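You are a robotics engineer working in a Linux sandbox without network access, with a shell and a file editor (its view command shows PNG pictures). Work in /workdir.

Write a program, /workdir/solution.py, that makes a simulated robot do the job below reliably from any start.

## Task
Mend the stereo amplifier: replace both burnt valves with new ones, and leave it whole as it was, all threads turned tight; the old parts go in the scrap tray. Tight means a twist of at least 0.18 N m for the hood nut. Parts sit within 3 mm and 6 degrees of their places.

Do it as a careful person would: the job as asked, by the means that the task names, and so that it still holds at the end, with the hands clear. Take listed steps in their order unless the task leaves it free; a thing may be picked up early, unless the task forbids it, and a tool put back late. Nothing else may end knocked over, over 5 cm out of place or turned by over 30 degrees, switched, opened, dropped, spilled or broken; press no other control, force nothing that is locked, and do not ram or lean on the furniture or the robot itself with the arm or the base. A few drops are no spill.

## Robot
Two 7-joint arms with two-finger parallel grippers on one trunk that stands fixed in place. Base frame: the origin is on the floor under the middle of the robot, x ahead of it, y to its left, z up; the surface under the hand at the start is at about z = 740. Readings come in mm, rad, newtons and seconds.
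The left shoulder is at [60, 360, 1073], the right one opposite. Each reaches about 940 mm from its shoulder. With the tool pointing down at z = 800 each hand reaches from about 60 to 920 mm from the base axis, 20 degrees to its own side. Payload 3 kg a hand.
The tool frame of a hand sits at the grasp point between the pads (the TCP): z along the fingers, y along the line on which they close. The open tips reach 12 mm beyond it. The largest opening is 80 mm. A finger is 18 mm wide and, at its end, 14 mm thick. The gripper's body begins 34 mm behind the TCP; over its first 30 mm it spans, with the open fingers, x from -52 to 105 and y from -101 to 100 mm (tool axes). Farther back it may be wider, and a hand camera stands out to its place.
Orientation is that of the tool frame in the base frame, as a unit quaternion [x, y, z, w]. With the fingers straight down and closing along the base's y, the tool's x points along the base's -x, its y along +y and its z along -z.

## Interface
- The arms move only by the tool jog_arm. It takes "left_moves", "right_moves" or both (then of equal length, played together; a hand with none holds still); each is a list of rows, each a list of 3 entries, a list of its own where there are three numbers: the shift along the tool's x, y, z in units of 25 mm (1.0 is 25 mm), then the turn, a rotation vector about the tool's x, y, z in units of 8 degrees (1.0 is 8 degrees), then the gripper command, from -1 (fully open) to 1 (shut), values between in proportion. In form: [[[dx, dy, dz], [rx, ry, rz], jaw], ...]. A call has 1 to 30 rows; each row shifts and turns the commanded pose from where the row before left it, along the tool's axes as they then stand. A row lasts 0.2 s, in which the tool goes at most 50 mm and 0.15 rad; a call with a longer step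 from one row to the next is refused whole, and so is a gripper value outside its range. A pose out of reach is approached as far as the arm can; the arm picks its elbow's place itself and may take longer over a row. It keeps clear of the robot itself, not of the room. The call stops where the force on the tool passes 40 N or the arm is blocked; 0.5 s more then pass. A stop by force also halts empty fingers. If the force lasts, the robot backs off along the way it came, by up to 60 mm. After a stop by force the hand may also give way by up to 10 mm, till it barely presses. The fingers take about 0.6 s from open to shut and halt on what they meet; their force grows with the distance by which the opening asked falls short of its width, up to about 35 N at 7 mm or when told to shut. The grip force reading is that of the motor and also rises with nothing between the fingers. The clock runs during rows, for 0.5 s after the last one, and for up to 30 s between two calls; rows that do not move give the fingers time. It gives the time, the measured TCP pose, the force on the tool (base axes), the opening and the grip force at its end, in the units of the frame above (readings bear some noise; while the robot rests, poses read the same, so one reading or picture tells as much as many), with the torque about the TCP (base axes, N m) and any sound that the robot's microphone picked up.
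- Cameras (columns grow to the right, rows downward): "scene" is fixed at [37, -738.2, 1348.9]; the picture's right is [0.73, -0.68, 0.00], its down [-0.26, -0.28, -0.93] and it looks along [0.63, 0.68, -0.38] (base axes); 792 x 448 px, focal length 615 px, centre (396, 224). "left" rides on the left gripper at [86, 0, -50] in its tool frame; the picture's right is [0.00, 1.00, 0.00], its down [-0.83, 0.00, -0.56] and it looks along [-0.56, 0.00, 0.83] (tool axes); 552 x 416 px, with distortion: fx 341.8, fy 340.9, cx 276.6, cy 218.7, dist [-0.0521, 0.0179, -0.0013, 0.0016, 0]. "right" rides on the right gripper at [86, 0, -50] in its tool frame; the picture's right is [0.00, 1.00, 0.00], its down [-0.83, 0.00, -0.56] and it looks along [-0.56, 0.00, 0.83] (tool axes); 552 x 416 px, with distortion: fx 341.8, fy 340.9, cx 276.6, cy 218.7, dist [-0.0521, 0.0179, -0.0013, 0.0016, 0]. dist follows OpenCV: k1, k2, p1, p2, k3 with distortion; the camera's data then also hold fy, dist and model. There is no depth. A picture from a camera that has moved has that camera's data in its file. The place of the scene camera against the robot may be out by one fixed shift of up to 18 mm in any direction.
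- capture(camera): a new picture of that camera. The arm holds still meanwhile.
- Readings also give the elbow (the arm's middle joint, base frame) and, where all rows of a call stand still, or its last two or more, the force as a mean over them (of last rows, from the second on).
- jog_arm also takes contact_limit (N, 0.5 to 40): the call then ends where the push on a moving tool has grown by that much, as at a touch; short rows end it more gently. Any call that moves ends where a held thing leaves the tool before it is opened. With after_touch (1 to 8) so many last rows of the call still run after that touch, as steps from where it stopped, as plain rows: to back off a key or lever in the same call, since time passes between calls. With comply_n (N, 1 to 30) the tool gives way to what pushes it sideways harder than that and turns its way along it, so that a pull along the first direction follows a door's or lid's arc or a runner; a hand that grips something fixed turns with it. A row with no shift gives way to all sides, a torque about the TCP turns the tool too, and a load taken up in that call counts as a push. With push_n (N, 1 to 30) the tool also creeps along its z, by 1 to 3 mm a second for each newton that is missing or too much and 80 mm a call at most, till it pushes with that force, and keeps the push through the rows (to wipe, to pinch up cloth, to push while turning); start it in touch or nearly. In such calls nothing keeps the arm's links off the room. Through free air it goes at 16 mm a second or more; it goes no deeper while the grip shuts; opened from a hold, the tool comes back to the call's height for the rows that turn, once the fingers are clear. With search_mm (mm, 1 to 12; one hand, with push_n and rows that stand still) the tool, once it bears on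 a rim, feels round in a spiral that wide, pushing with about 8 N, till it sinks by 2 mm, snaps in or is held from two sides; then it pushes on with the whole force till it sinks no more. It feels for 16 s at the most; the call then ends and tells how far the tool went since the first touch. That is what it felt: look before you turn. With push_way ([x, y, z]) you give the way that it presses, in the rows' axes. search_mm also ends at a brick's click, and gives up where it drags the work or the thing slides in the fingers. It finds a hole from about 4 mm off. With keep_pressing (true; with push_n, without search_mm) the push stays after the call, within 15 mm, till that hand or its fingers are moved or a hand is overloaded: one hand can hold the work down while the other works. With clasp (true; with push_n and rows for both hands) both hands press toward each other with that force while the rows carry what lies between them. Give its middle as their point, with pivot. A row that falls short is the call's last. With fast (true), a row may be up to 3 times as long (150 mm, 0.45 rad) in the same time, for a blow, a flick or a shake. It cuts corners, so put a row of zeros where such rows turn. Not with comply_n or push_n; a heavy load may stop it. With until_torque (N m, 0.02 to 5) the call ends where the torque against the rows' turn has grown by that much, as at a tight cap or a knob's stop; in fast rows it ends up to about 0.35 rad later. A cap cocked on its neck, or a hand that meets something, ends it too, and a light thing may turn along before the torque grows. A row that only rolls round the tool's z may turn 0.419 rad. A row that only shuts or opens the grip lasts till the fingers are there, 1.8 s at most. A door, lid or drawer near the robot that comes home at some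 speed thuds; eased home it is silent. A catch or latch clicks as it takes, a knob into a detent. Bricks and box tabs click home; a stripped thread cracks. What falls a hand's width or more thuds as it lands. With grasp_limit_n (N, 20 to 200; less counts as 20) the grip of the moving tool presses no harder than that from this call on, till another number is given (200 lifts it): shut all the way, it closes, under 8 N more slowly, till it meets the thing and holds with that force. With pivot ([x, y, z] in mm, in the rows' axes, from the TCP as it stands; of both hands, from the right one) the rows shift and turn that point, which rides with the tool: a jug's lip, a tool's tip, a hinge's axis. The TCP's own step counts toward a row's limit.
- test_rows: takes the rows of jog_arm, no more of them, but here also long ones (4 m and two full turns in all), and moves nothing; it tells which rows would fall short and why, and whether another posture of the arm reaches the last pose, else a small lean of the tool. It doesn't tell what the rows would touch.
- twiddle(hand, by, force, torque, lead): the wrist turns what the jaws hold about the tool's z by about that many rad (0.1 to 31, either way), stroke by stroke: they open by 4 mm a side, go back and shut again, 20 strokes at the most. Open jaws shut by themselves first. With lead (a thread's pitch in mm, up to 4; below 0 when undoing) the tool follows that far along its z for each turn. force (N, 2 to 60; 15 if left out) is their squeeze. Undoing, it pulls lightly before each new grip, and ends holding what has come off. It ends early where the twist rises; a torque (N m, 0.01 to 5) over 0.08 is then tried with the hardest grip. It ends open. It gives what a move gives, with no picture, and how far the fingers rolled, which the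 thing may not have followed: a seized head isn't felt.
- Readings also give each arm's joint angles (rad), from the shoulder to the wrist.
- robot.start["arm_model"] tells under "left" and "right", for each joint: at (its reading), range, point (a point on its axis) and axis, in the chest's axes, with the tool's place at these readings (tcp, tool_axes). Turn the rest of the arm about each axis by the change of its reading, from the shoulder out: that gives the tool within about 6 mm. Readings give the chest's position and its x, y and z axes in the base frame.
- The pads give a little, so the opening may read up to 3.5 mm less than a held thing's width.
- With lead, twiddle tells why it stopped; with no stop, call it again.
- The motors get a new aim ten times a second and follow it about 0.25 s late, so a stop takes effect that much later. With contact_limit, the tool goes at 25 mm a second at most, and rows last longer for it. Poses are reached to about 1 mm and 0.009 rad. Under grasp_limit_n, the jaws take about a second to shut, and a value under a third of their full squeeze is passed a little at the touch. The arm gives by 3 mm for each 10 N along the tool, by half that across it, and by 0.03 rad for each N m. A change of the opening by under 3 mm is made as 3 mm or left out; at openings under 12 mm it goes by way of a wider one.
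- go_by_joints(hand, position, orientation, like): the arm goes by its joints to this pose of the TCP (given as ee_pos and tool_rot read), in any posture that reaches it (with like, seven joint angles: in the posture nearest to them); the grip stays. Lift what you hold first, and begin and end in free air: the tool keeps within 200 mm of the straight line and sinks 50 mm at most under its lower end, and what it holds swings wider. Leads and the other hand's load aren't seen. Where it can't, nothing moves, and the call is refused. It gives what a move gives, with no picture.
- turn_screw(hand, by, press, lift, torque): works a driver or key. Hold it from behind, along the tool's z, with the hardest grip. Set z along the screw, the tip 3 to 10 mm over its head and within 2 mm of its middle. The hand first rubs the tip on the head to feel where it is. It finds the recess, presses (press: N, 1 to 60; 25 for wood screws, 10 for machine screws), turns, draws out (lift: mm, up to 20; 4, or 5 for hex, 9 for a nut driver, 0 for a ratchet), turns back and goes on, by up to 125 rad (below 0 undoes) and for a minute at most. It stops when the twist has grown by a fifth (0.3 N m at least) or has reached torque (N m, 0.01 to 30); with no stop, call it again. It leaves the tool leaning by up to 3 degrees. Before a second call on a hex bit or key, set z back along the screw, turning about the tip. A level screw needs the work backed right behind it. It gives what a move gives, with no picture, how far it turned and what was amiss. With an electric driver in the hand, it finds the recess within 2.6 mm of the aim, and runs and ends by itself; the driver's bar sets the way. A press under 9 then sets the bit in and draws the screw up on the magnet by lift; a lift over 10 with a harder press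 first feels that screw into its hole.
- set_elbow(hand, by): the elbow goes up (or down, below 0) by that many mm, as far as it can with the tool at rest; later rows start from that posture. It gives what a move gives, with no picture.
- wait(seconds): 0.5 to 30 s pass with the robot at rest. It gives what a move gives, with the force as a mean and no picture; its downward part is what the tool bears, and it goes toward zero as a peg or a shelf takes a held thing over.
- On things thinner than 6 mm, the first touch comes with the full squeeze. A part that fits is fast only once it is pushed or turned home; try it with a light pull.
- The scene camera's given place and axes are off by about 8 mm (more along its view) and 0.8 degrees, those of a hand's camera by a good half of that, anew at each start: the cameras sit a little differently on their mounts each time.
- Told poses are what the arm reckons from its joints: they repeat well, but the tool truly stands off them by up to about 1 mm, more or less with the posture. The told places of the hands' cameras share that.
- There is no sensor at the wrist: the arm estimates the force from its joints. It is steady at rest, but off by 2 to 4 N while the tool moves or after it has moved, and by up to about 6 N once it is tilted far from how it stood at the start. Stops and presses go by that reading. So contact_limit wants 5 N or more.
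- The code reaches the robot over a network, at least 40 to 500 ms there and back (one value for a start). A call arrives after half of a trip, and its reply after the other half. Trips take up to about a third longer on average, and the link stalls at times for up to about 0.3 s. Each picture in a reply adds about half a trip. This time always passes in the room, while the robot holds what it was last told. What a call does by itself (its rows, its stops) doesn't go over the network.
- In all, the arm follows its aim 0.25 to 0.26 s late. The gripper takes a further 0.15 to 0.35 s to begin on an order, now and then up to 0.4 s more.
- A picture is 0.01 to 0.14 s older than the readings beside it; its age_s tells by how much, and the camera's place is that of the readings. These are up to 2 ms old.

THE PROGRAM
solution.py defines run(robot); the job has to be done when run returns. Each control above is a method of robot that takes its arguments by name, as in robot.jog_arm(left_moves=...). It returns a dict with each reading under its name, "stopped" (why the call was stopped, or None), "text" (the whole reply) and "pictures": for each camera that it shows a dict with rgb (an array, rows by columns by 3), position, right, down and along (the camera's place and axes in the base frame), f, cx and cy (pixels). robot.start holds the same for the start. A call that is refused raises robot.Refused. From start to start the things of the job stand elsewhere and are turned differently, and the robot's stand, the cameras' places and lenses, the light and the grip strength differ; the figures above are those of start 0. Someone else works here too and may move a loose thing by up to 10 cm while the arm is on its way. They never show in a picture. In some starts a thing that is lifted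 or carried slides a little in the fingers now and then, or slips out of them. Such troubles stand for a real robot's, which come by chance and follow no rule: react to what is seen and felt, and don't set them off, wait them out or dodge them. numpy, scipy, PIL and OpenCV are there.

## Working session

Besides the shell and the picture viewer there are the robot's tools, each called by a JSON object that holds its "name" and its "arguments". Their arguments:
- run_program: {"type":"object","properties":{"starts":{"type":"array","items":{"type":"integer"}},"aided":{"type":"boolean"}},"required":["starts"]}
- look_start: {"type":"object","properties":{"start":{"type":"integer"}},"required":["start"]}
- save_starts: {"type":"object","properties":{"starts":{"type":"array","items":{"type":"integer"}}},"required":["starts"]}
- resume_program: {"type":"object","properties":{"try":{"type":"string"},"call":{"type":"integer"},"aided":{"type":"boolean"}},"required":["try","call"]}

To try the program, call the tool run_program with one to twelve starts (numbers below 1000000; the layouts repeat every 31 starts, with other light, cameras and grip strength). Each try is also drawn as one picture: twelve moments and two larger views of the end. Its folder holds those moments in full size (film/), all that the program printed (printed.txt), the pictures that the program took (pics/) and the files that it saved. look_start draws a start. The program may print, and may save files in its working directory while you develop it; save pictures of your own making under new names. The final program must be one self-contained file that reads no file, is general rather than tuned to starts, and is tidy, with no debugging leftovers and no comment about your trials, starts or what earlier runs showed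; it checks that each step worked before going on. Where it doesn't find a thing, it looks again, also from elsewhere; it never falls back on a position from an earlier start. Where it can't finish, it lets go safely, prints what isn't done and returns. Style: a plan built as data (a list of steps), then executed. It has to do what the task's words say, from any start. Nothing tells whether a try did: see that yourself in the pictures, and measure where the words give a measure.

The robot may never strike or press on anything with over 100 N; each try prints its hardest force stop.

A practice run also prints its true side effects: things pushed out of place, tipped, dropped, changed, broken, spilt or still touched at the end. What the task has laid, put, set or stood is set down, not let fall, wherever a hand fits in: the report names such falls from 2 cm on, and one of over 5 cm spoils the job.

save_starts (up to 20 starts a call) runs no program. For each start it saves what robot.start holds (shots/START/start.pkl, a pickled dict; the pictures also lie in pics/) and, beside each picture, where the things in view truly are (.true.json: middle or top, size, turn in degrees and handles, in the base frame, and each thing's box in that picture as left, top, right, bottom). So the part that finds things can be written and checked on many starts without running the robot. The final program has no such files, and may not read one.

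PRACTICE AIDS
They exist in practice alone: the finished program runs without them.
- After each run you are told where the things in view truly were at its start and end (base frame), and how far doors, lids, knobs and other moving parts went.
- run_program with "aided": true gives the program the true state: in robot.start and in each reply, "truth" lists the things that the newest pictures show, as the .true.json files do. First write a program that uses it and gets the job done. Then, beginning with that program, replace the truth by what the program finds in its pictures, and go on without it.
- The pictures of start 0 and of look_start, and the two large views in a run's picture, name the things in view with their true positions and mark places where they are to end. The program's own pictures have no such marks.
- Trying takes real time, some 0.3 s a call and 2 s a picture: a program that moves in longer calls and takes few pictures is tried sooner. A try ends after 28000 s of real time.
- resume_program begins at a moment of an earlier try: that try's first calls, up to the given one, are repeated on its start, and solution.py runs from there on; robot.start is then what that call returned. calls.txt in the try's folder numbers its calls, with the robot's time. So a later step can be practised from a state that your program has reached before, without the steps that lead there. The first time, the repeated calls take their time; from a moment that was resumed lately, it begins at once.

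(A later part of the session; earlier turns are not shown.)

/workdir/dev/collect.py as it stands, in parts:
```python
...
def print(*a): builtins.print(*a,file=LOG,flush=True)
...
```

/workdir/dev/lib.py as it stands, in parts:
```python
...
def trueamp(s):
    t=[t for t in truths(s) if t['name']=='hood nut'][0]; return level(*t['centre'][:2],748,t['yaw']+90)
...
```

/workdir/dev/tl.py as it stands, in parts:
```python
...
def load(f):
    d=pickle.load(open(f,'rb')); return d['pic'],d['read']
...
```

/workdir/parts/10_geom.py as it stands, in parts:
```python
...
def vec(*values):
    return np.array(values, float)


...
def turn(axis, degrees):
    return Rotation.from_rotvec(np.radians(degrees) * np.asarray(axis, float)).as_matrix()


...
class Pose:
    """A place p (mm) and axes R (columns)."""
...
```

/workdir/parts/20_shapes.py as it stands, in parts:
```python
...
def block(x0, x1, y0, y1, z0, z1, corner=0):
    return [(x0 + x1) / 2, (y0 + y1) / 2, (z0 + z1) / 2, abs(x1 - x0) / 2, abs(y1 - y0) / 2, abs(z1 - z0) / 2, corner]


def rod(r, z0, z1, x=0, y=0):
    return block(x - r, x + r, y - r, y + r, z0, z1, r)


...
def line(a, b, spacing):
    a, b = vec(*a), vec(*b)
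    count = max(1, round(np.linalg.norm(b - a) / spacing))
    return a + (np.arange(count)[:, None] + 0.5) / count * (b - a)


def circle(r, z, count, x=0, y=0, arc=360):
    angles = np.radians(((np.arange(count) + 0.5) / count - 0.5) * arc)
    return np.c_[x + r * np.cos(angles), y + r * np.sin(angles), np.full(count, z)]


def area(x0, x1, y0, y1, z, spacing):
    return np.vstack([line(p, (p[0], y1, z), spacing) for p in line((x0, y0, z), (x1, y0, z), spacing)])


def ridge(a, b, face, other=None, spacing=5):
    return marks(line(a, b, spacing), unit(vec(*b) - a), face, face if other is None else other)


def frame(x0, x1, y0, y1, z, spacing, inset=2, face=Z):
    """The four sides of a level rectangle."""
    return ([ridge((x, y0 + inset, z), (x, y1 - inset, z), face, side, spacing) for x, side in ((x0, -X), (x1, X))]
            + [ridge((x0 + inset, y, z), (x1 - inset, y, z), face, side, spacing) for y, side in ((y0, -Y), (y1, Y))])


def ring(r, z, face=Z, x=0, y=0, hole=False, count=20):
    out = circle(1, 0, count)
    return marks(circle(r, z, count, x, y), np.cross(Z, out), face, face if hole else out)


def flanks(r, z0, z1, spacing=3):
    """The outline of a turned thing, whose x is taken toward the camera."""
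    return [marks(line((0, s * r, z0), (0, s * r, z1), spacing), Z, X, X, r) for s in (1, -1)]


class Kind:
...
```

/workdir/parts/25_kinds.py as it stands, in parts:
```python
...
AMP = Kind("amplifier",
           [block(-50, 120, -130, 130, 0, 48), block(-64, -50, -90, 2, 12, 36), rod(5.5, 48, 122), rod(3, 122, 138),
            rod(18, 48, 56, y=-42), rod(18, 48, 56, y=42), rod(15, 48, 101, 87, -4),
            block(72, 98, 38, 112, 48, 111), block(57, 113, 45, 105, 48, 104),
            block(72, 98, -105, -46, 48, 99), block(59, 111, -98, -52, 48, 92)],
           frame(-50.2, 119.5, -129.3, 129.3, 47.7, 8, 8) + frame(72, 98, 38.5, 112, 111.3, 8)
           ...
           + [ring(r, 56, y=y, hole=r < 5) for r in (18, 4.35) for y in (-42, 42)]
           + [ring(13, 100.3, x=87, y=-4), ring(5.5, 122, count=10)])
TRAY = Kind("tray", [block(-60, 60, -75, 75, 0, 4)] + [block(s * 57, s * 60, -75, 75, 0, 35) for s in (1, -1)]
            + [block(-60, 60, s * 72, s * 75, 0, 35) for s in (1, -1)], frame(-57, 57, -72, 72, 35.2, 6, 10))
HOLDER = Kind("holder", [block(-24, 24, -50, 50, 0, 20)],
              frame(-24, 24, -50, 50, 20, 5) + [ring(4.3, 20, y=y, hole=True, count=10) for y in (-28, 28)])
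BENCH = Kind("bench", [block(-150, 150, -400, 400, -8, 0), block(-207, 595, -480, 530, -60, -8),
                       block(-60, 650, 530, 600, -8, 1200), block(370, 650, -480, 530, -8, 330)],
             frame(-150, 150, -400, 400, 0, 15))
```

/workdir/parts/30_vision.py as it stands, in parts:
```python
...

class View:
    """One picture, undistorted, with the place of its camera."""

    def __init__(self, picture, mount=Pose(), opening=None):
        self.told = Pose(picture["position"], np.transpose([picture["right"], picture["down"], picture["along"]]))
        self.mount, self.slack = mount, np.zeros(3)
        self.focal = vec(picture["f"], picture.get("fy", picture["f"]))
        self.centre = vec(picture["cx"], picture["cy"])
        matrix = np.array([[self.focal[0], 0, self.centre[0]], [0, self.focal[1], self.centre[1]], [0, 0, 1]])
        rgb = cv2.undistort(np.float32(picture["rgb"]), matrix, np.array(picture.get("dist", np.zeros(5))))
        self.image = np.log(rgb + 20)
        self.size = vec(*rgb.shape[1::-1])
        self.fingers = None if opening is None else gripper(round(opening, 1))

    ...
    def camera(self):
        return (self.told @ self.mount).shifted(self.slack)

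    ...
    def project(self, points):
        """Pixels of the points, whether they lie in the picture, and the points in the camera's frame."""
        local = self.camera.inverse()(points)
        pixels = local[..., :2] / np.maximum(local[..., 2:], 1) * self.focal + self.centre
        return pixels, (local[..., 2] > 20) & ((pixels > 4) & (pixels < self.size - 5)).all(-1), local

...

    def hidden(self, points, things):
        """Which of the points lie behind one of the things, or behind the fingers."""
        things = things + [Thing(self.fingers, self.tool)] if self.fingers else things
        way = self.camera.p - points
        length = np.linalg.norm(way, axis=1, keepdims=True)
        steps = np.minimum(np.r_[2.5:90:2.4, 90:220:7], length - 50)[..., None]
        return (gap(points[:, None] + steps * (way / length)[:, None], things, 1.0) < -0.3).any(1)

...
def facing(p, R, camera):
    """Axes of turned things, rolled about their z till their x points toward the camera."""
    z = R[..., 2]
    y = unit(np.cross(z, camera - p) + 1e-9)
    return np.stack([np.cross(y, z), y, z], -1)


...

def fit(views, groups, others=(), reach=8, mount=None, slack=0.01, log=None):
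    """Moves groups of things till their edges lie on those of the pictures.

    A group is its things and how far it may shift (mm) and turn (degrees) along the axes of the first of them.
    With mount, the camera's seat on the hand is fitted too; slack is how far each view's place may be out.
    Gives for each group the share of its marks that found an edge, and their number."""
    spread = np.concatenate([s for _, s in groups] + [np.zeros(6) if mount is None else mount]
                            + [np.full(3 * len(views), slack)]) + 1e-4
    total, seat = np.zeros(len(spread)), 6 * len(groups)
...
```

View /workdir/v/a.png

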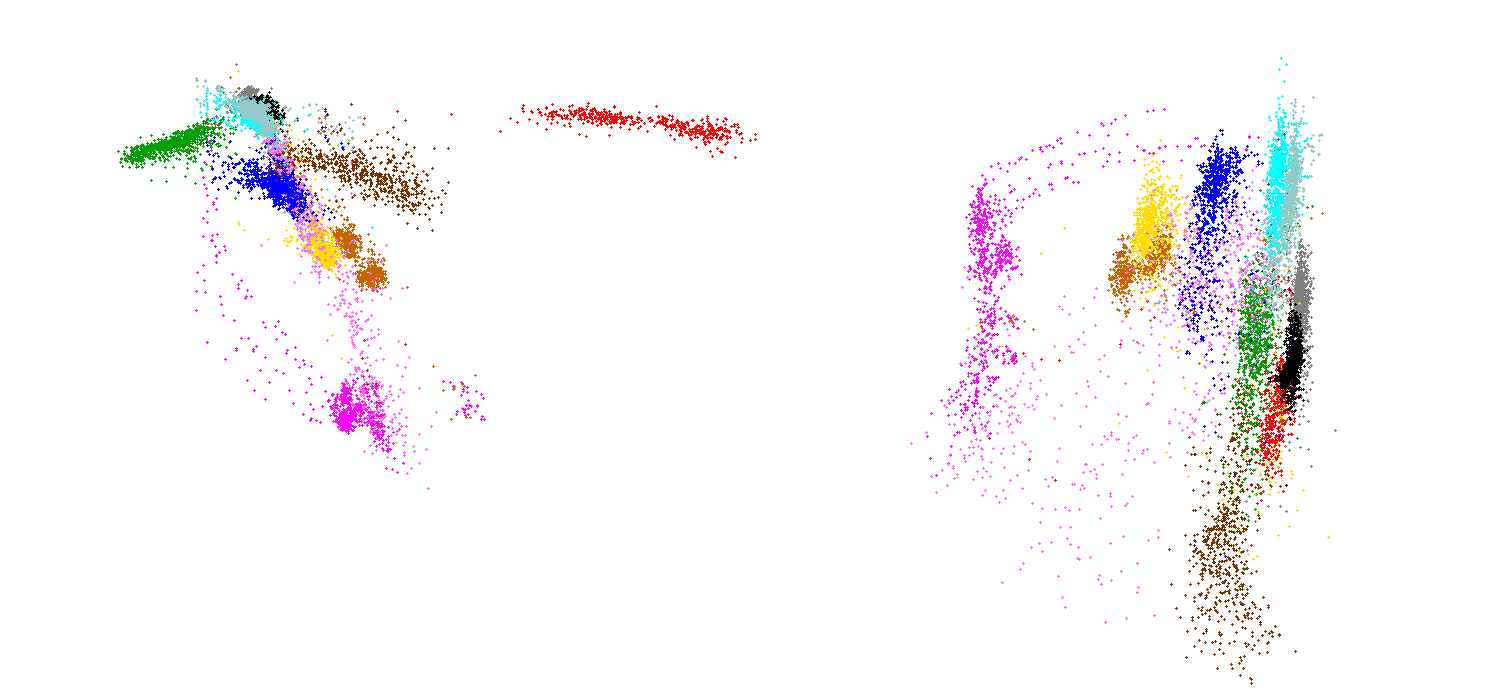

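```bash
cd /workdir; python - <<'EOF'
s=open('parts/30_vision.py').read()
s=s.replace('''

class View:''','''
GREY = vec(0.09, -0.05, 4.82)                 # the mat's usual colour: log red/green, log blue/green, log green
COLOURS = {"grey": ((-0.04, -0.05, -0.7), (0.05, 0.04, 0.4)), "green": ((-0.5, -0.22, -1.5), (-0.08, -0.03, 0.5)),
           "red": ((0.45, -0.25, -2.0), (2.0, 0.05, 0.5)), "wood": ((0.1, -0.5, -0.6), (0.33, -0.27, 0.8)),
           "brass": ((-0.15, -1.3, -1.5), (0.55, -0.53, 1.0)), "cream": ((-0.06, -0.26, -0.3), (0.11, -0.12, 1.0)),
           "brown": ((0.14, -0.27, -2.0), (0.45, -0.08, -0.4)), "dark": ((-0.06, -0.25, -3.0), (0.15, 0.08, -0.3)),
           "pale": ((-0.1, -0.1, 0.2), (0.07, 0.05, 1.0)), "steel": ((-0.1, -0.14, -1.2), (0.12, 0.05, 1.0))}


class View:''',1)
s=s.replace("mount=Pose(), opening=None):","mount=Pose(), opening=None, grey=GREY):")
s=s.replace("self.mount, self.slack = mount, np.zeros(3)","self.mount, self.slack, self.grey, self.maps = mount, np.zeros(3), grey, {}")
s=s.replace('''    def hidden(self''','''    def colours(self):
        r, g, b = cv2.split(cv2.GaussianBlur(self.image, None, 1.0))
        return cv2.merge([r - g, b - g, g])

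    def layer(self, what, blur):
        """A map of how well each pixel matches a colour or, for None, of the edges' doubled direction."""
        if (what, blur) not in self.maps:
            if what:
                low, high = np.float32(COLOURS[what] + self.grey)
                colours = self.colours()
                off = (colours - np.clip(colours, low, high)) / np.float32((0.025, 0.03, 0.12))
                values = np.exp(-0.5 * np.sum(off ** 2, 2))
            else:
                dy, dx = np.gradient(cv2.GaussianBlur(self.image, None, 0.5 + 0.3 * blur), axis=(0, 1))
                xx, yy, xy = np.sum(dx * dx, 2), np.sum(dy * dy, 2), np.sum(dx * dy, 2)
                values = cv2.merge([xx - yy, 2 * xy]) / (xx + yy + (0.09 / (1 + blur)) ** 2)[..., None]
            self.maps[what, blur] = cv2.GaussianBlur(values, None, 0.7 * blur)
        return self.maps[what, blur]

    def read(self, what, blur, pixels):
        column, row = np.moveaxis(np.clip(pixels + 0.5, 0, self.size - 1).astype(int), -1, 0)
        return self.layer(what, blur)[row, column]

    def hidden(self''',1)
s=s.replace(", slack=0.01, log=None):",", slack=0.01):")
s+='''

def rate(kind, p, R, views, blur, most=70):
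    """For many poses of a kind: how well its edges, and how well its colours, agree with the pictures."""
    edges = kind.edges[::len(kind.edges) // most + 1]
    sums = np.zeros((1 + len(kind.patches), 2, len(p)))
    for view in views:
        axes = facing(p, R, view.camera.p) if kind.turned else R
        eye, across = np.einsum("nij,ni->nj", axes, view.camera.p - p), axes.transpose(0, 2, 1)
        pixels, seen, local = view.project(p[:, None] + edges[:, :3] @ across)
        seen &= np.maximum(*(eye @ n.T - np.sum(n * edges[:, :3], 1) for n in (edges[:, 6:9], edges[:, 9:12]))) > 0
        x, y = np.moveaxis(view.across(local, edges[:, 3:6] @ across), -1, 0)
        grain = view.read(None, blur, pixels)
        sums[0] += np.sum(seen * (grain[..., 0] * (x * x - y * y) + grain[..., 1] * 2 * x * y), 1), seen.sum(1)
        for total, (colour, _, points, normal) in zip(sums[1:], kind.patches):
            pixels, seen, _ = view.project(p[:, None] + points @ across)
            if normal is not None:
                seen &= eye @ normal[:, None] > points @ normal
            total += np.sum(seen * view.read(colour, blur, pixels), 1), seen.sum(1)
    fewest = 0.5 * vec(len(edges), *(len(patch[2]) for patch in kind.patches))
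    means = sums[:, 0] / np.maximum(sums[:, 1], fewest[:, None])
    weights = vec(*(patch[1] for patch in kind.patches))
    return means[0], weights @ means[1:] / np.maximum(weights, 0).sum()


def search(kind, views, spots, attitudes, jitter, count=4):
    """The likeliest poses of a kind whose first colour patch lies at one of the spots, best first."""
    chance = np.random.default_rng(0)
    colour, _, points, _ = kind.patches[0]
    anchor = points.mean(0) * (Z if kind.turned else 1)
    looks = [(view.read(colour, 3, pixels), seen) for view in views for pixels, seen, _ in [view.project(spots)]]
    match = sum(value * seen for value, seen in looks) / np.maximum(sum(seen for _, seen in looks), 1)
    spots = chance.permutation(spots[match > 0.25])[:60000 // len(attitudes)]
    if not len(spots):
        return []
    R = np.tile(attitudes, (len(spots), 1, 1))
    p = np.repeat(spots, len(attitudes), 0) - R @ anchor
    cell = np.ptp(kind.edges[:, :3], axis=0).max() / 6
    for blur, keep, scale in ((4, 120, 1.0), (3, 50, 0.7), (2, 24, 0.4), (1.5, 12, 0.2), (1, count, 0)):
        score = np.concatenate([sum(rate(kind, p[i:i + 3000], R[i:i + 3000], views, blur))
                                for i in range(0, len(p), 3000)])
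        ends = np.hstack([p + R @ kind.low * 0 + R @ (kind.low * (Z if kind.turned else 1)),
                          p + R @ (kind.high * (Z if kind.turned else 1))])
        best = []
        while len(best) < keep and score.max() > -9:
            best.append(score.argmax())
            score[np.linalg.norm(ends - ends[best[-1]], axis=1) < cell * (1.3 - scale * 0.6)] = -9
        if not scale:
            return [Pose(p[i], R[i]) for i in best]
        brood = 3000 // len(best)
        p, R = np.repeat(p[best], brood, 0), np.repeat(R[best], brood, 0)
        noise = chance.normal(size=(len(p), 6)) * jitter * scale * (np.arange(len(p)) % brood > 0)[:, None]
        twist = Rotation.from_rotvec(np.radians(noise[:, 3:])).as_matrix()
        p, R = p + noise[:, :3] + R @ anchor - twist @ R @ anchor, twist @ R
'''
s=s.replace("p + R @ kind.low * 0 + R @ (kind.low","p + R @ (kind.low")
open('parts/30_vision.py','w').write(s)

s=open('parts/25_kinds.py').read()
a=s.index("    pads ="); b=s.index("AMP = ")
s=s[:a]+'''    pads = np.vstack([line((9, s * (half + y), -5), (9, s * (half + y), 9), 3) for y in (4, 7) for s in (1, -1)])
    return Kind("gripper", fingers + body, edges, [("steel", 1, pads, X), ("pale", -1, pads, X)])


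def valve(name, colour, *patches):
    edges = (flanks(16, -29, -11) + flanks(3.85, -42, -31) + flanks(14.3, -7, 29, 6)
             + [ring(15.9, -30, -Z), ring(15.6, -10, Z)])
    base = np.vstack([circle(16, z, 5, arc=130) for z in (-26, -20, -14)])
    around = np.vstack([line((0, s * 21, -28), (0, s * 21, -12), 6) for s in (1, -1)] + [circle(14, 0, 3, arc=90)])
    return Kind(name, [rod(4, -44, -30), rod(16, -30, -10), rod(14, -10, 38), rod(9, 38, 44)], edges,
                [(colour, 1, base, X), (colour, -0.6, around, None),
                 ("dark", 0.25, line((2, 0, -43), (2, 0, -35), 3), None), *patches], turned=True)


NEW = valve("new valve", "cream")
BURNT = valve("burnt valve", "brown", ("dark", 0.4, np.vstack([circle(14, z, 3, arc=100) for z in (0, 10, 20)]), X),
              ("pale", 0.5, circle(7, 39, 5), None))
NUT = Kind("nut", [rod(13.4, -8, 8)],
           flanks(13.15, -7, 7) + [ring(r, s * 8, s * Z, hole=r < 5) for r in (13.15, 3.2) for s in (1, -1)],
           [("brass", 1, np.vstack([circle(8, 8, 8), circle(8, -8, 8), circle(13, 0, 4, arc=120)]), None),
            ("brass", -0.7, np.vstack([circle(21, 0, 2, y=s * 0, arc=360) for s in (1, -1)]), None)], turned=True)
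HOOD = Kind("hood", [block(-22, 22, -66, 66, -3, 0), block(-22, -19, -66, 66, -21, 0), block(19, 22, -66, 66, -21, 0)],
            frame(-22, 22, -66, 66, 0, 4) + [ring(r, 0, y=y, hole=True) for r, y in ((14.15, -42), (3.5, 0), (14.15, 42))]
            + [ridge((s * 22, -64, -21), (s * 22, 64, -21), s * X, -Z, 6) for s in (1, -1)],
            [("steel", 1, np.vstack([area(-20, 20, y, y + 8, 0, 8) for y in (-65, -25, 17, 57)]), None)])
'''+s[b:]
s=s.replace('''ring(5.5, 122, count=10)])''','''ring(5.5, 122, count=10)],
           [("green", 1, np.vstack([area(-48, -25, -125, 125, 48, 22)] + [area(-25, 55, s * 75, s * 125, 48, 22) for s in (1, -1)]
                                   + [area(25, 55, -75, 75, 48, 22)]), Z),
            ("green", -1, np.vstack(frame(-70, 140, -150, 150, 35, 30))[:, :3], None),
            ("green", -0.5, np.vstack([area(66, 104, 45, 105, 100, 15), area(66, 104, -100, -50, 90, 15)]), None),
            ("green", -0.3, area(-20, 20, -64, 64, 125, 15), None)])''')
s=s.replace('''35.2, 6, 10))''','''35.2, 6, 10),
            [("red", 1, area(-60, 60, -75, 75, 25, 20), Z), ("red", -1, np.vstack(frame(-72, 72, -87, 87, 20, 20))[:, :3], None)])''')
s=s.replace('''for y in (-28, 28)])''','''for y in (-28, 28)],
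              [("wood", 1, area(-24, 24, -50, 50, 20, 14), Z),
               ("wood", -1, np.vstack(frame(-34, 34, -60, 60, 12, 15))[:, :3], None)])''')
s=s.replace('''frame(-150, 150, -400, 400, 0, 15))''','''frame(-150, 150, -400, 400, 0, 15),
             [("grey", 1, np.vstack(frame(-135, 135, -385, 385, 0, 40))[:, :3], Z),
              ("wood", 1, np.vstack(frame(-168, 168, -418, 418, -8, 40))[:, :3], Z)])''')
open('parts/25_kinds.py','w').write(s)
EOF
cat > dev/t7.py <<'EOF'
exec(open('/workdir/dev/lib.py').read())
files=[(s,f'shots/{s}/start.pkl') for s in range(31)]+[(int(f.split('start')[1][:-1]),f) for f in glob.glob('runs/01[45]*/start.pkl')]
for s,f in files:
    st=pickle.load(open(f,'rb')); V=[View(p) for p in st['pictures'].values()]; t=time.time()
    r=search(AMP,V,area(200,1000,-800,800,796,12),np.array([turn(Z,a) for a in range(-90,91,7)]),vec(10,10,0,0,0,4))
    A=trueamp(s); o=[]
    for P in r[:2]:
        e,c=rate(AMP,P.p[None],P.R[None],V,2); o.append(np.r_[(P.p-A.p)[:2].round(),round(P.yaw-A.yaw),e,c])
    print(s,*o,round(time.time()-t,1))
EOF
python dev/t7.py
```

```text
0 [3.   1.   0.   0.32 0.59] [13.    7.   14.    0.17  0.52] 1.9
1 [ 3.  -5.   2.   0.3  0.6] [-232.   -112.      0.      0.17    0.45] 4.6
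2 [-4.    3.    0.    0.33  0.61] [  4.    21.   -13.     0.16   0.6 ] 4.6
3 [5.   2.   1.   0.29 0.79] [ 15.   -29.    12.     0.11   0.62] 1.7
4 [-3.    5.   -1.    0.4   0.62] [ 7.   -1.   13.    0.13  0.55] 1.6
5 [ 4.   -1.    1.    0.2   0.76] [ 8.   -3.   15.    0.14  0.6 ] 4.5
6 [-2.    4.   -1.    0.32  0.55] [  4.    23.   -15.     0.13   0.47] 4.5
7 [ 6.   -6.    0.    0.42  0.66] [ 8.    2.   13.    0.17  0.54] 1.7
8 [-4.    3.   -1.    0.33  0.59] [-271.   -108.     -1.      0.13    0.52] 4.7
9 [ -2.   -11.     0.     0.39   0.69] [11.   -7.   13.    0.15  0.61] 4.7
10 [-0.   -7.   -1.    0.36  0.63] [ 9.   -2.   12.    0.19  0.57] 1.7
11 [ 1.   -1.    0.    0.27  0.6 ] [18.   -9.   14.    0.15  0.52] 4.7
12 [ 3.   10.   -5.    0.26  0.49] [17.    4.   11.    0.18  0.41] 4.4
13 [ 0.   -9.    0.    0.25  0.42] [ 32.    -3.   -12.     0.14   0.43] 1.7
14 [2.   1.   2.   0.24 0.66] [ 14.     9.   -12.     0.15   0.62] 4.0
15 [-0.   -3.    1.    0.43  0.58] [12.   -2.   14.    0.15  0.49] 4.8
16 [-3.    6.   -1.    0.44  0.73] [12.   10.   12.    0.18  0.67] 2.8
17 [3.   7.   0.   0.31 0.47] [-229.   -205.      0.      0.09    0.46] 4.5
18 [10.   -2.   -3.    0.35  0.65] [18.   -6.   11.    0.13  0.56] 1.9
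19 [ 2.   -1.    1.    0.34  0.62] [ 13.    13.   -13.     0.17   0.54] 4.6
20 [-7.   -2.    1.    0.31  0.69] [  5.    -1.   -14.     0.13   0.6 ] 4.6
21 [-0.    5.   -1.    0.37  0.64] [14.   16.   11.    0.18  0.56] 4.7
22 [-3.    3.    0.    0.38  0.4 ] [  2.    23.   -13.     0.13   0.41] 4.8
23 [-0.   -2.    0.    0.34  0.69] [14.   10.   12.    0.15  0.54] 4.9
24 [9.   0.   1.   0.48 0.66] [ 12.   -23.    14.     0.13   0.53] 1.8
25 [-7.    2.    1.    0.29  0.59] [ 7.    7.   13.    0.17  0.57] 2.0
26 [-1.    0.    1.    0.3   0.72] [  6.     6.   -14.     0.11   0.6 ] 4.6
27 [ 5.    2.   -2.    0.28  0.65] [ 21.   -16.    11.     0.21   0.55] 4.7
28 [ 5.   -3.    0.    0.34  0.57] [-218.   -107.      0.      0.29    0.35] 1.8
29 [-0.    1.    1.    0.25  0.49] [ 9.    3.   14.    0.16  0.4 ] 1.8
30 [ 1.   -8.    1.    0.38  0.65] [ -1.     9.   -13.     0.15   0.57] 4.8
39 [-5.    3.    0.    0.43  0.64] [ 7.   14.   13.    0.15  0.55] 1.7
58 [11.    6.   -3.    0.25  0.69] [14.   46.    2.    0.12  0.6 ] 3.9
31 [11.   -0.   -2.    0.32  0.65] [  7.   -12.    12.     0.18   0.52] 4.6
49 [6.   7.   1.   0.33 0.52] [ 26.     0.   -12.     0.14   0.46] 2.2
32 [-1.   -4.    1.    0.29  0.7 ] [-0.   25.    9.    0.12  0.55] 4.6
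45 [ 8.   -2.    0.    0.21  0.65] [ 12.     8.   -15.     0.14   0.52] 4.8
39 [-5.    3.    0.    0.43  0.64] [ 7.   14.   13.    0.15  0.55] 1.7
60 [ 9.    0.   -1.    0.32  0.67] [16.    1.   13.    0.12  0.51] 5.0
```

```bash
cd /workdir && ls && wc -l parts/* && cat parts/10_geom.py parts/20_shapes.py
```

```text
dev
parts
pics
runs
shots
solution.py
start0
v
  139 parts/10_geom.py
  103 parts/20_shapes.py
   65 parts/25_kinds.py
  218 parts/30_vision.py
   82 parts/40_hand.py
  607 total
from functools import cache, cached_property

import cv2
import numpy as np
from scipy.spatial.transform import Rotation


# ---------------------------------------------------------------- geometry

X, Y, Z = np.eye(3)
DOWN = np.diag([-1.0, 1.0, -1.0])          # fingers down, closing along y


def vec(*values):
    return np.array(values, float)


def unit(v):
    return v / np.linalg.norm(v, axis=-1, keepdims=True)


def turn(axis, degrees):
    return Rotation.from_rotvec(np.radians(degrees) * np.asarray(axis, float)).as_matrix()


def angle_between(a, b):
    return np.degrees(np.arccos(np.clip(np.dot(unit(a), unit(b)), -1, 1)))


def swing(a, b):
    """Rotation vector of the shortest turn from direction a to direction b."""
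    axis = np.cross(a, b)
    size = np.linalg.norm(axis)
    return axis / size * np.arctan2(size, np.dot(a, b)) if size > 1e-9 else np.zeros(3)


class Pose:
    """A place p (mm) and axes R (columns)."""

    def __init__(self, p=(0, 0, 0), R=np.eye(3)):
        self.p, self.R = np.array(p, float), np.array(R, float)

    def __matmul__(self, other):
        return Pose(self.p + self.R @ other.p, self.R @ other.R)

    def __call__(self, points):
        return np.asarray(points, float) @ self.R.T + self.p

    def inverse(self):
        return Pose(-self.R.T @ self.p, self.R.T)

    def shifted(self, by):
        return Pose(self.p + by, self.R)

    def nudged(self, six):
        """Shifted (mm) and turned (degrees) along its own axes."""
        return self @ Pose(six[:3], cv2.Rodrigues(np.radians(six[3:6]))[0])

    @property
    def yaw(self):
        return np.degrees(np.arctan2(self.R[1, 0], self.R[0, 0]))

    @property
    def axis(self):
        return self.R[:, 2]


def level(x, y, z, yaw):
    return Pose((x, y, z), turn(Z, yaw))


def along(p, axis):
    """A pose at p whose z is the given axis."""
    return Pose(p, cv2.Rodrigues(swing(Z, unit(axis)) if axis[2] > -0.999 else np.pi * X)[0])


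def roll_between(a, b):
    """The roll about the tool's z (rad) that is left when a's z has been swung onto b's."""
    rest = (cv2.Rodrigues(swing(a.axis, b.axis))[0] @ a.R).T @ b.R
    return np.arctan2(rest[1, 0], rest[0, 0])


def sweep(a, b, step, roll=None, turn_step=0.14):
    """Poses on the straight way from a to b, b included; roll picks the way round."""
    tip = swing(a.axis, b.axis)
    roll = roll_between(a, b) if roll is None else roll
    count = max(1, int(np.ceil(max(np.linalg.norm(b.p - a.p) / step,
                                   np.hypot(np.linalg.norm(tip), roll) / turn_step))))
    return [Pose(a.p + t * (b.p - a.p), cv2.Rodrigues(t * tip)[0] @ a.R @ cv2.Rodrigues(t * roll * Z)[0])
            for t in np.arange(1, count + 1) / count]


class Chain:
    """Kinematics of one arm, for many poses at a time."""

    REST = vec(0, 0.2, 0, 1.9, 0, 1.1, 0)

    def __init__(self, model, chest):
        self.at, self.limits = np.array(model["at"]), np.array(model["range"])
        self.points, self.axes = chest(model["point"]), unit(np.array(model["axis"]) @ chest.R.T)
        self.tool = chest @ Pose(model["tcp"], Rotation.from_matrix(np.array(model["tool_axes"]).T).as_matrix())
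        self.shoulder = self.points[0]
        self.sense = np.sign(self.axes[6] @ self.tool.axis)      # of the last joint, per roll of the tool
        self.cross = [np.cross(np.eye(3), a) for a in self.axes]

    def forward(self, q):
        R, t = np.tile(np.eye(3), (len(q), 1, 1)), np.zeros((len(q), 3))
        points, axes = [], []
        for point, axis, K, a in zip(self.points, self.axes, self.cross, (q - self.at).T):
            points.append(R @ point + t)
            axes.append(R @ axis)
            R = R @ (np.eye(3) + np.sin(a)[:, None, None] * K + (1 - np.cos(a))[:, None, None] * (K @ K))
            t = points[-1] - R @ point
        return R @ self.tool.p + t, R @ self.tool.R, np.stack(points, 1), np.stack(axes, 1)

    def solve(self, poses):
        """Joint angles, reachability with room to spare, and joint places for each pose."""
        p, R = np.array([a.p for a in poses]), np.array([a.R for a in poses])
        rest = np.tile(self.REST, (len(p), 1))
        way = p - 200 * R[:, :, 2] - self.shoulder
        rest[:, 0] = 0.6 * np.arctan2(way[:, 1], way[:, 0]) * self.axes[0, 2]
        q = rest.copy()
        for i in range(30):
            here, axes_here, points, axes = self.forward(q)
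            roll = np.arctan2(np.sum(axes_here[:, :, 1] * R[:, :, 0], 1), np.sum(axes_here[:, :, 0] * R[:, :, 0], 1))
            error = np.hstack([(p - here) / 400, np.cross(axes_here[:, :, 2], R[:, :, 2])])
            J = np.concatenate([np.cross(axes, here[:, None] - points) / 400, axes], 2)[:, :6]
            J[:, :, 3:] -= np.sum(J[:, :, 3:] * axes_here[:, None, :, 2], 2, keepdims=True) * axes_here[:, None, :, 2]
            pull = (rest - q)[:, :6] * vec(0.3, 0, 0.3, 0, 0.1, 0) * (i < 24)
            error_left = error - np.einsum("nij,ni->nj", J, pull)
            push = np.linalg.solve(J.transpose(0, 2, 1) @ J + 2e-3 * np.eye(6), error_left[..., None])
            q[:, :6] = np.clip(q[:, :6] + np.clip((J @ push)[..., 0] + pull, -0.35, 0.35),
                               self.limits[:6, 0] + 0.08, self.limits[:6, 1] - 0.08)
            q[:, 3] = np.maximum(q[:, 3], 0.68)
            q[:, 6] += self.sense * roll
        middle, half = self.limits[6].mean(), np.ptp(self.limits[6]) / 2
        q[:, 6] = (q[:, 6] - middle + np.pi) % (2 * np.pi) - np.pi + middle
        reached = (np.linalg.norm(error, axis=1) < 0.004) & (abs(q[:, 6] - middle) < half - 0.15)
        return q, reached, points


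# ---------------------------------------------------------------- shapes
# A kind of thing has solids (for clearance and for what hides what), edges and colour patches.

def block(x0, x1, y0, y1, z0, z1, corner=0):
    return [(x0 + x1) / 2, (y0 + y1) / 2, (z0 + z1) / 2, abs(x1 - x0) / 2, abs(y1 - y0) / 2, abs(z1 - z0) / 2, corner]


def rod(r, z0, z1, x=0, y=0):
    return block(x - r, x + r, y - r, y + r, z0, z1, r)


def skin(solid, spacing):
    """Points on the surface of a solid."""
    middle, half, corner = solid[:3], solid[3:6], solid[6]
    ticks = [np.linspace(-h, h, int(np.ceil(2 * h / spacing)) + 1) for h in half]
    points = np.stack(np.meshgrid(*ticks), -1).reshape(-1, 3)
    points = points[(abs(points) > half - 1e-6).any(1)]
    out = np.sign(points[:, :2]) * np.maximum(abs(points[:, :2]) - half[:2] + corner, 0)
    size = np.linalg.norm(out, axis=1, keepdims=True) + 1e-9
    points[:, :2] -= out * np.maximum(1 - corner / size, 0)
    return points + middle


def marks(points, tangents, face, other, radius=0):
    """Edge marks: place, direction, the normals of the two faces that meet there, and a flank's radius."""
    return np.hstack([np.broadcast_to(a, points.shape) for a in (points, tangents, face, other)]
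                     + [np.full((len(points), 1), radius)])


def line(a, b, spacing):
    a, b = vec(*a), vec(*b)
    count = max(1, round(np.linalg.norm(b - a) / spacing))
    return a + (np.arange(count)[:, None] + 0.5) / count * (b - a)


def circle(r, z, count, x=0, y=0, arc=360):
    angles = np.radians(((np.arange(count) + 0.5) / count - 0.5) * arc)
    return np.c_[x + r * np.cos(angles), y + r * np.sin(angles), np.full(count, z)]


def area(x0, x1, y0, y1, z, spacing):
    return np.vstack([line(p, (p[0], y1, z), spacing) for p in line((x0, y0, z), (x1, y0, z), spacing)])


def ridge(a, b, face, other=None, spacing=5):
    return marks(line(a, b, spacing), unit(vec(*b) - a), face, face if other is None else other)


def frame(x0, x1, y0, y1, z, spacing, inset=2, face=Z):
    """The four sides of a level rectangle."""
    return ([ridge((x, y0 + inset, z), (x, y1 - inset, z), face, side, spacing) for x, side in ((x0, -X), (x1, X))]
            + [ridge((x0 + inset, y, z), (x1 - inset, y, z), face, side, spacing) for y, side in ((y0, -Y), (y1, Y))])


def ring(r, z, face=Z, x=0, y=0, hole=False, count=20):
    out = circle(1, 0, count)
    return marks(circle(r, z, count, x, y), np.cross(Z, out), face, face if hole else out)


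def flanks(r, z0, z1, spacing=3):
    """The outline of a turned thing, whose x is taken toward the camera."""
    return [marks(line((0, s * r, z0), (0, s * r, z1), spacing), Z, X, X, r) for s in (1, -1)]


class Kind:
    def __init__(self, name, solids, edges=(), patches=(), turned=False):
        self.name, self.solids, self.turned = name, np.array(solids, float), turned
        self.edges, self.patches = np.vstack(edges) if edges else None, patches
        self.low = (self.solids[:, :3] - self.solids[:, 3:6]).min(0)
        self.high = (self.solids[:, :3] + self.solids[:, 3:6]).max(0)

    @cached_property
    def skin(self):
        return np.vstack([skin(s, 4.7 if s[3:6].max() < 13 else 11) for s in self.solids])

    def distance(self, points):
        corner = self.solids[:, 6]
        q = abs(points[:, None] - self.solids[:, :3]) - self.solids[:, 3:6]
        x, y, z = q[..., 0] + corner, q[..., 1] + corner, q[..., 2]
        flat = np.hypot(np.maximum(x, 0), np.maximum(y, 0)) + np.minimum(np.maximum(x, y), 0) - corner
        return (np.hypot(np.maximum(flat, 0), np.maximum(z, 0)) + np.minimum(np.maximum(flat, z), 0)).min(1)


class Thing:
    def __init__(self, kind, pose):
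        self.kind, self.pose = kind, pose


def gap(points, things, most=30.0):
    """Distance of each point from the nearest of the things, up to the most that matters."""
    gaps = np.full(points.shape[:-1], most)
    for thing in things:
        local = (points - thing.pose.p) @ thing.pose.R
        near = ((local > thing.kind.low - most) & (local < thing.kind.high + most)).all(-1)
        gaps[near] = np.minimum(gaps[near], thing.kind.distance(local[near]))
    return gaps


def placed(points, poses):
    """The points as each of the poses carries them."""
    return np.array([a.p for a in poses])[:, None] + points @ np.array([a.R.T for a in poses])
```

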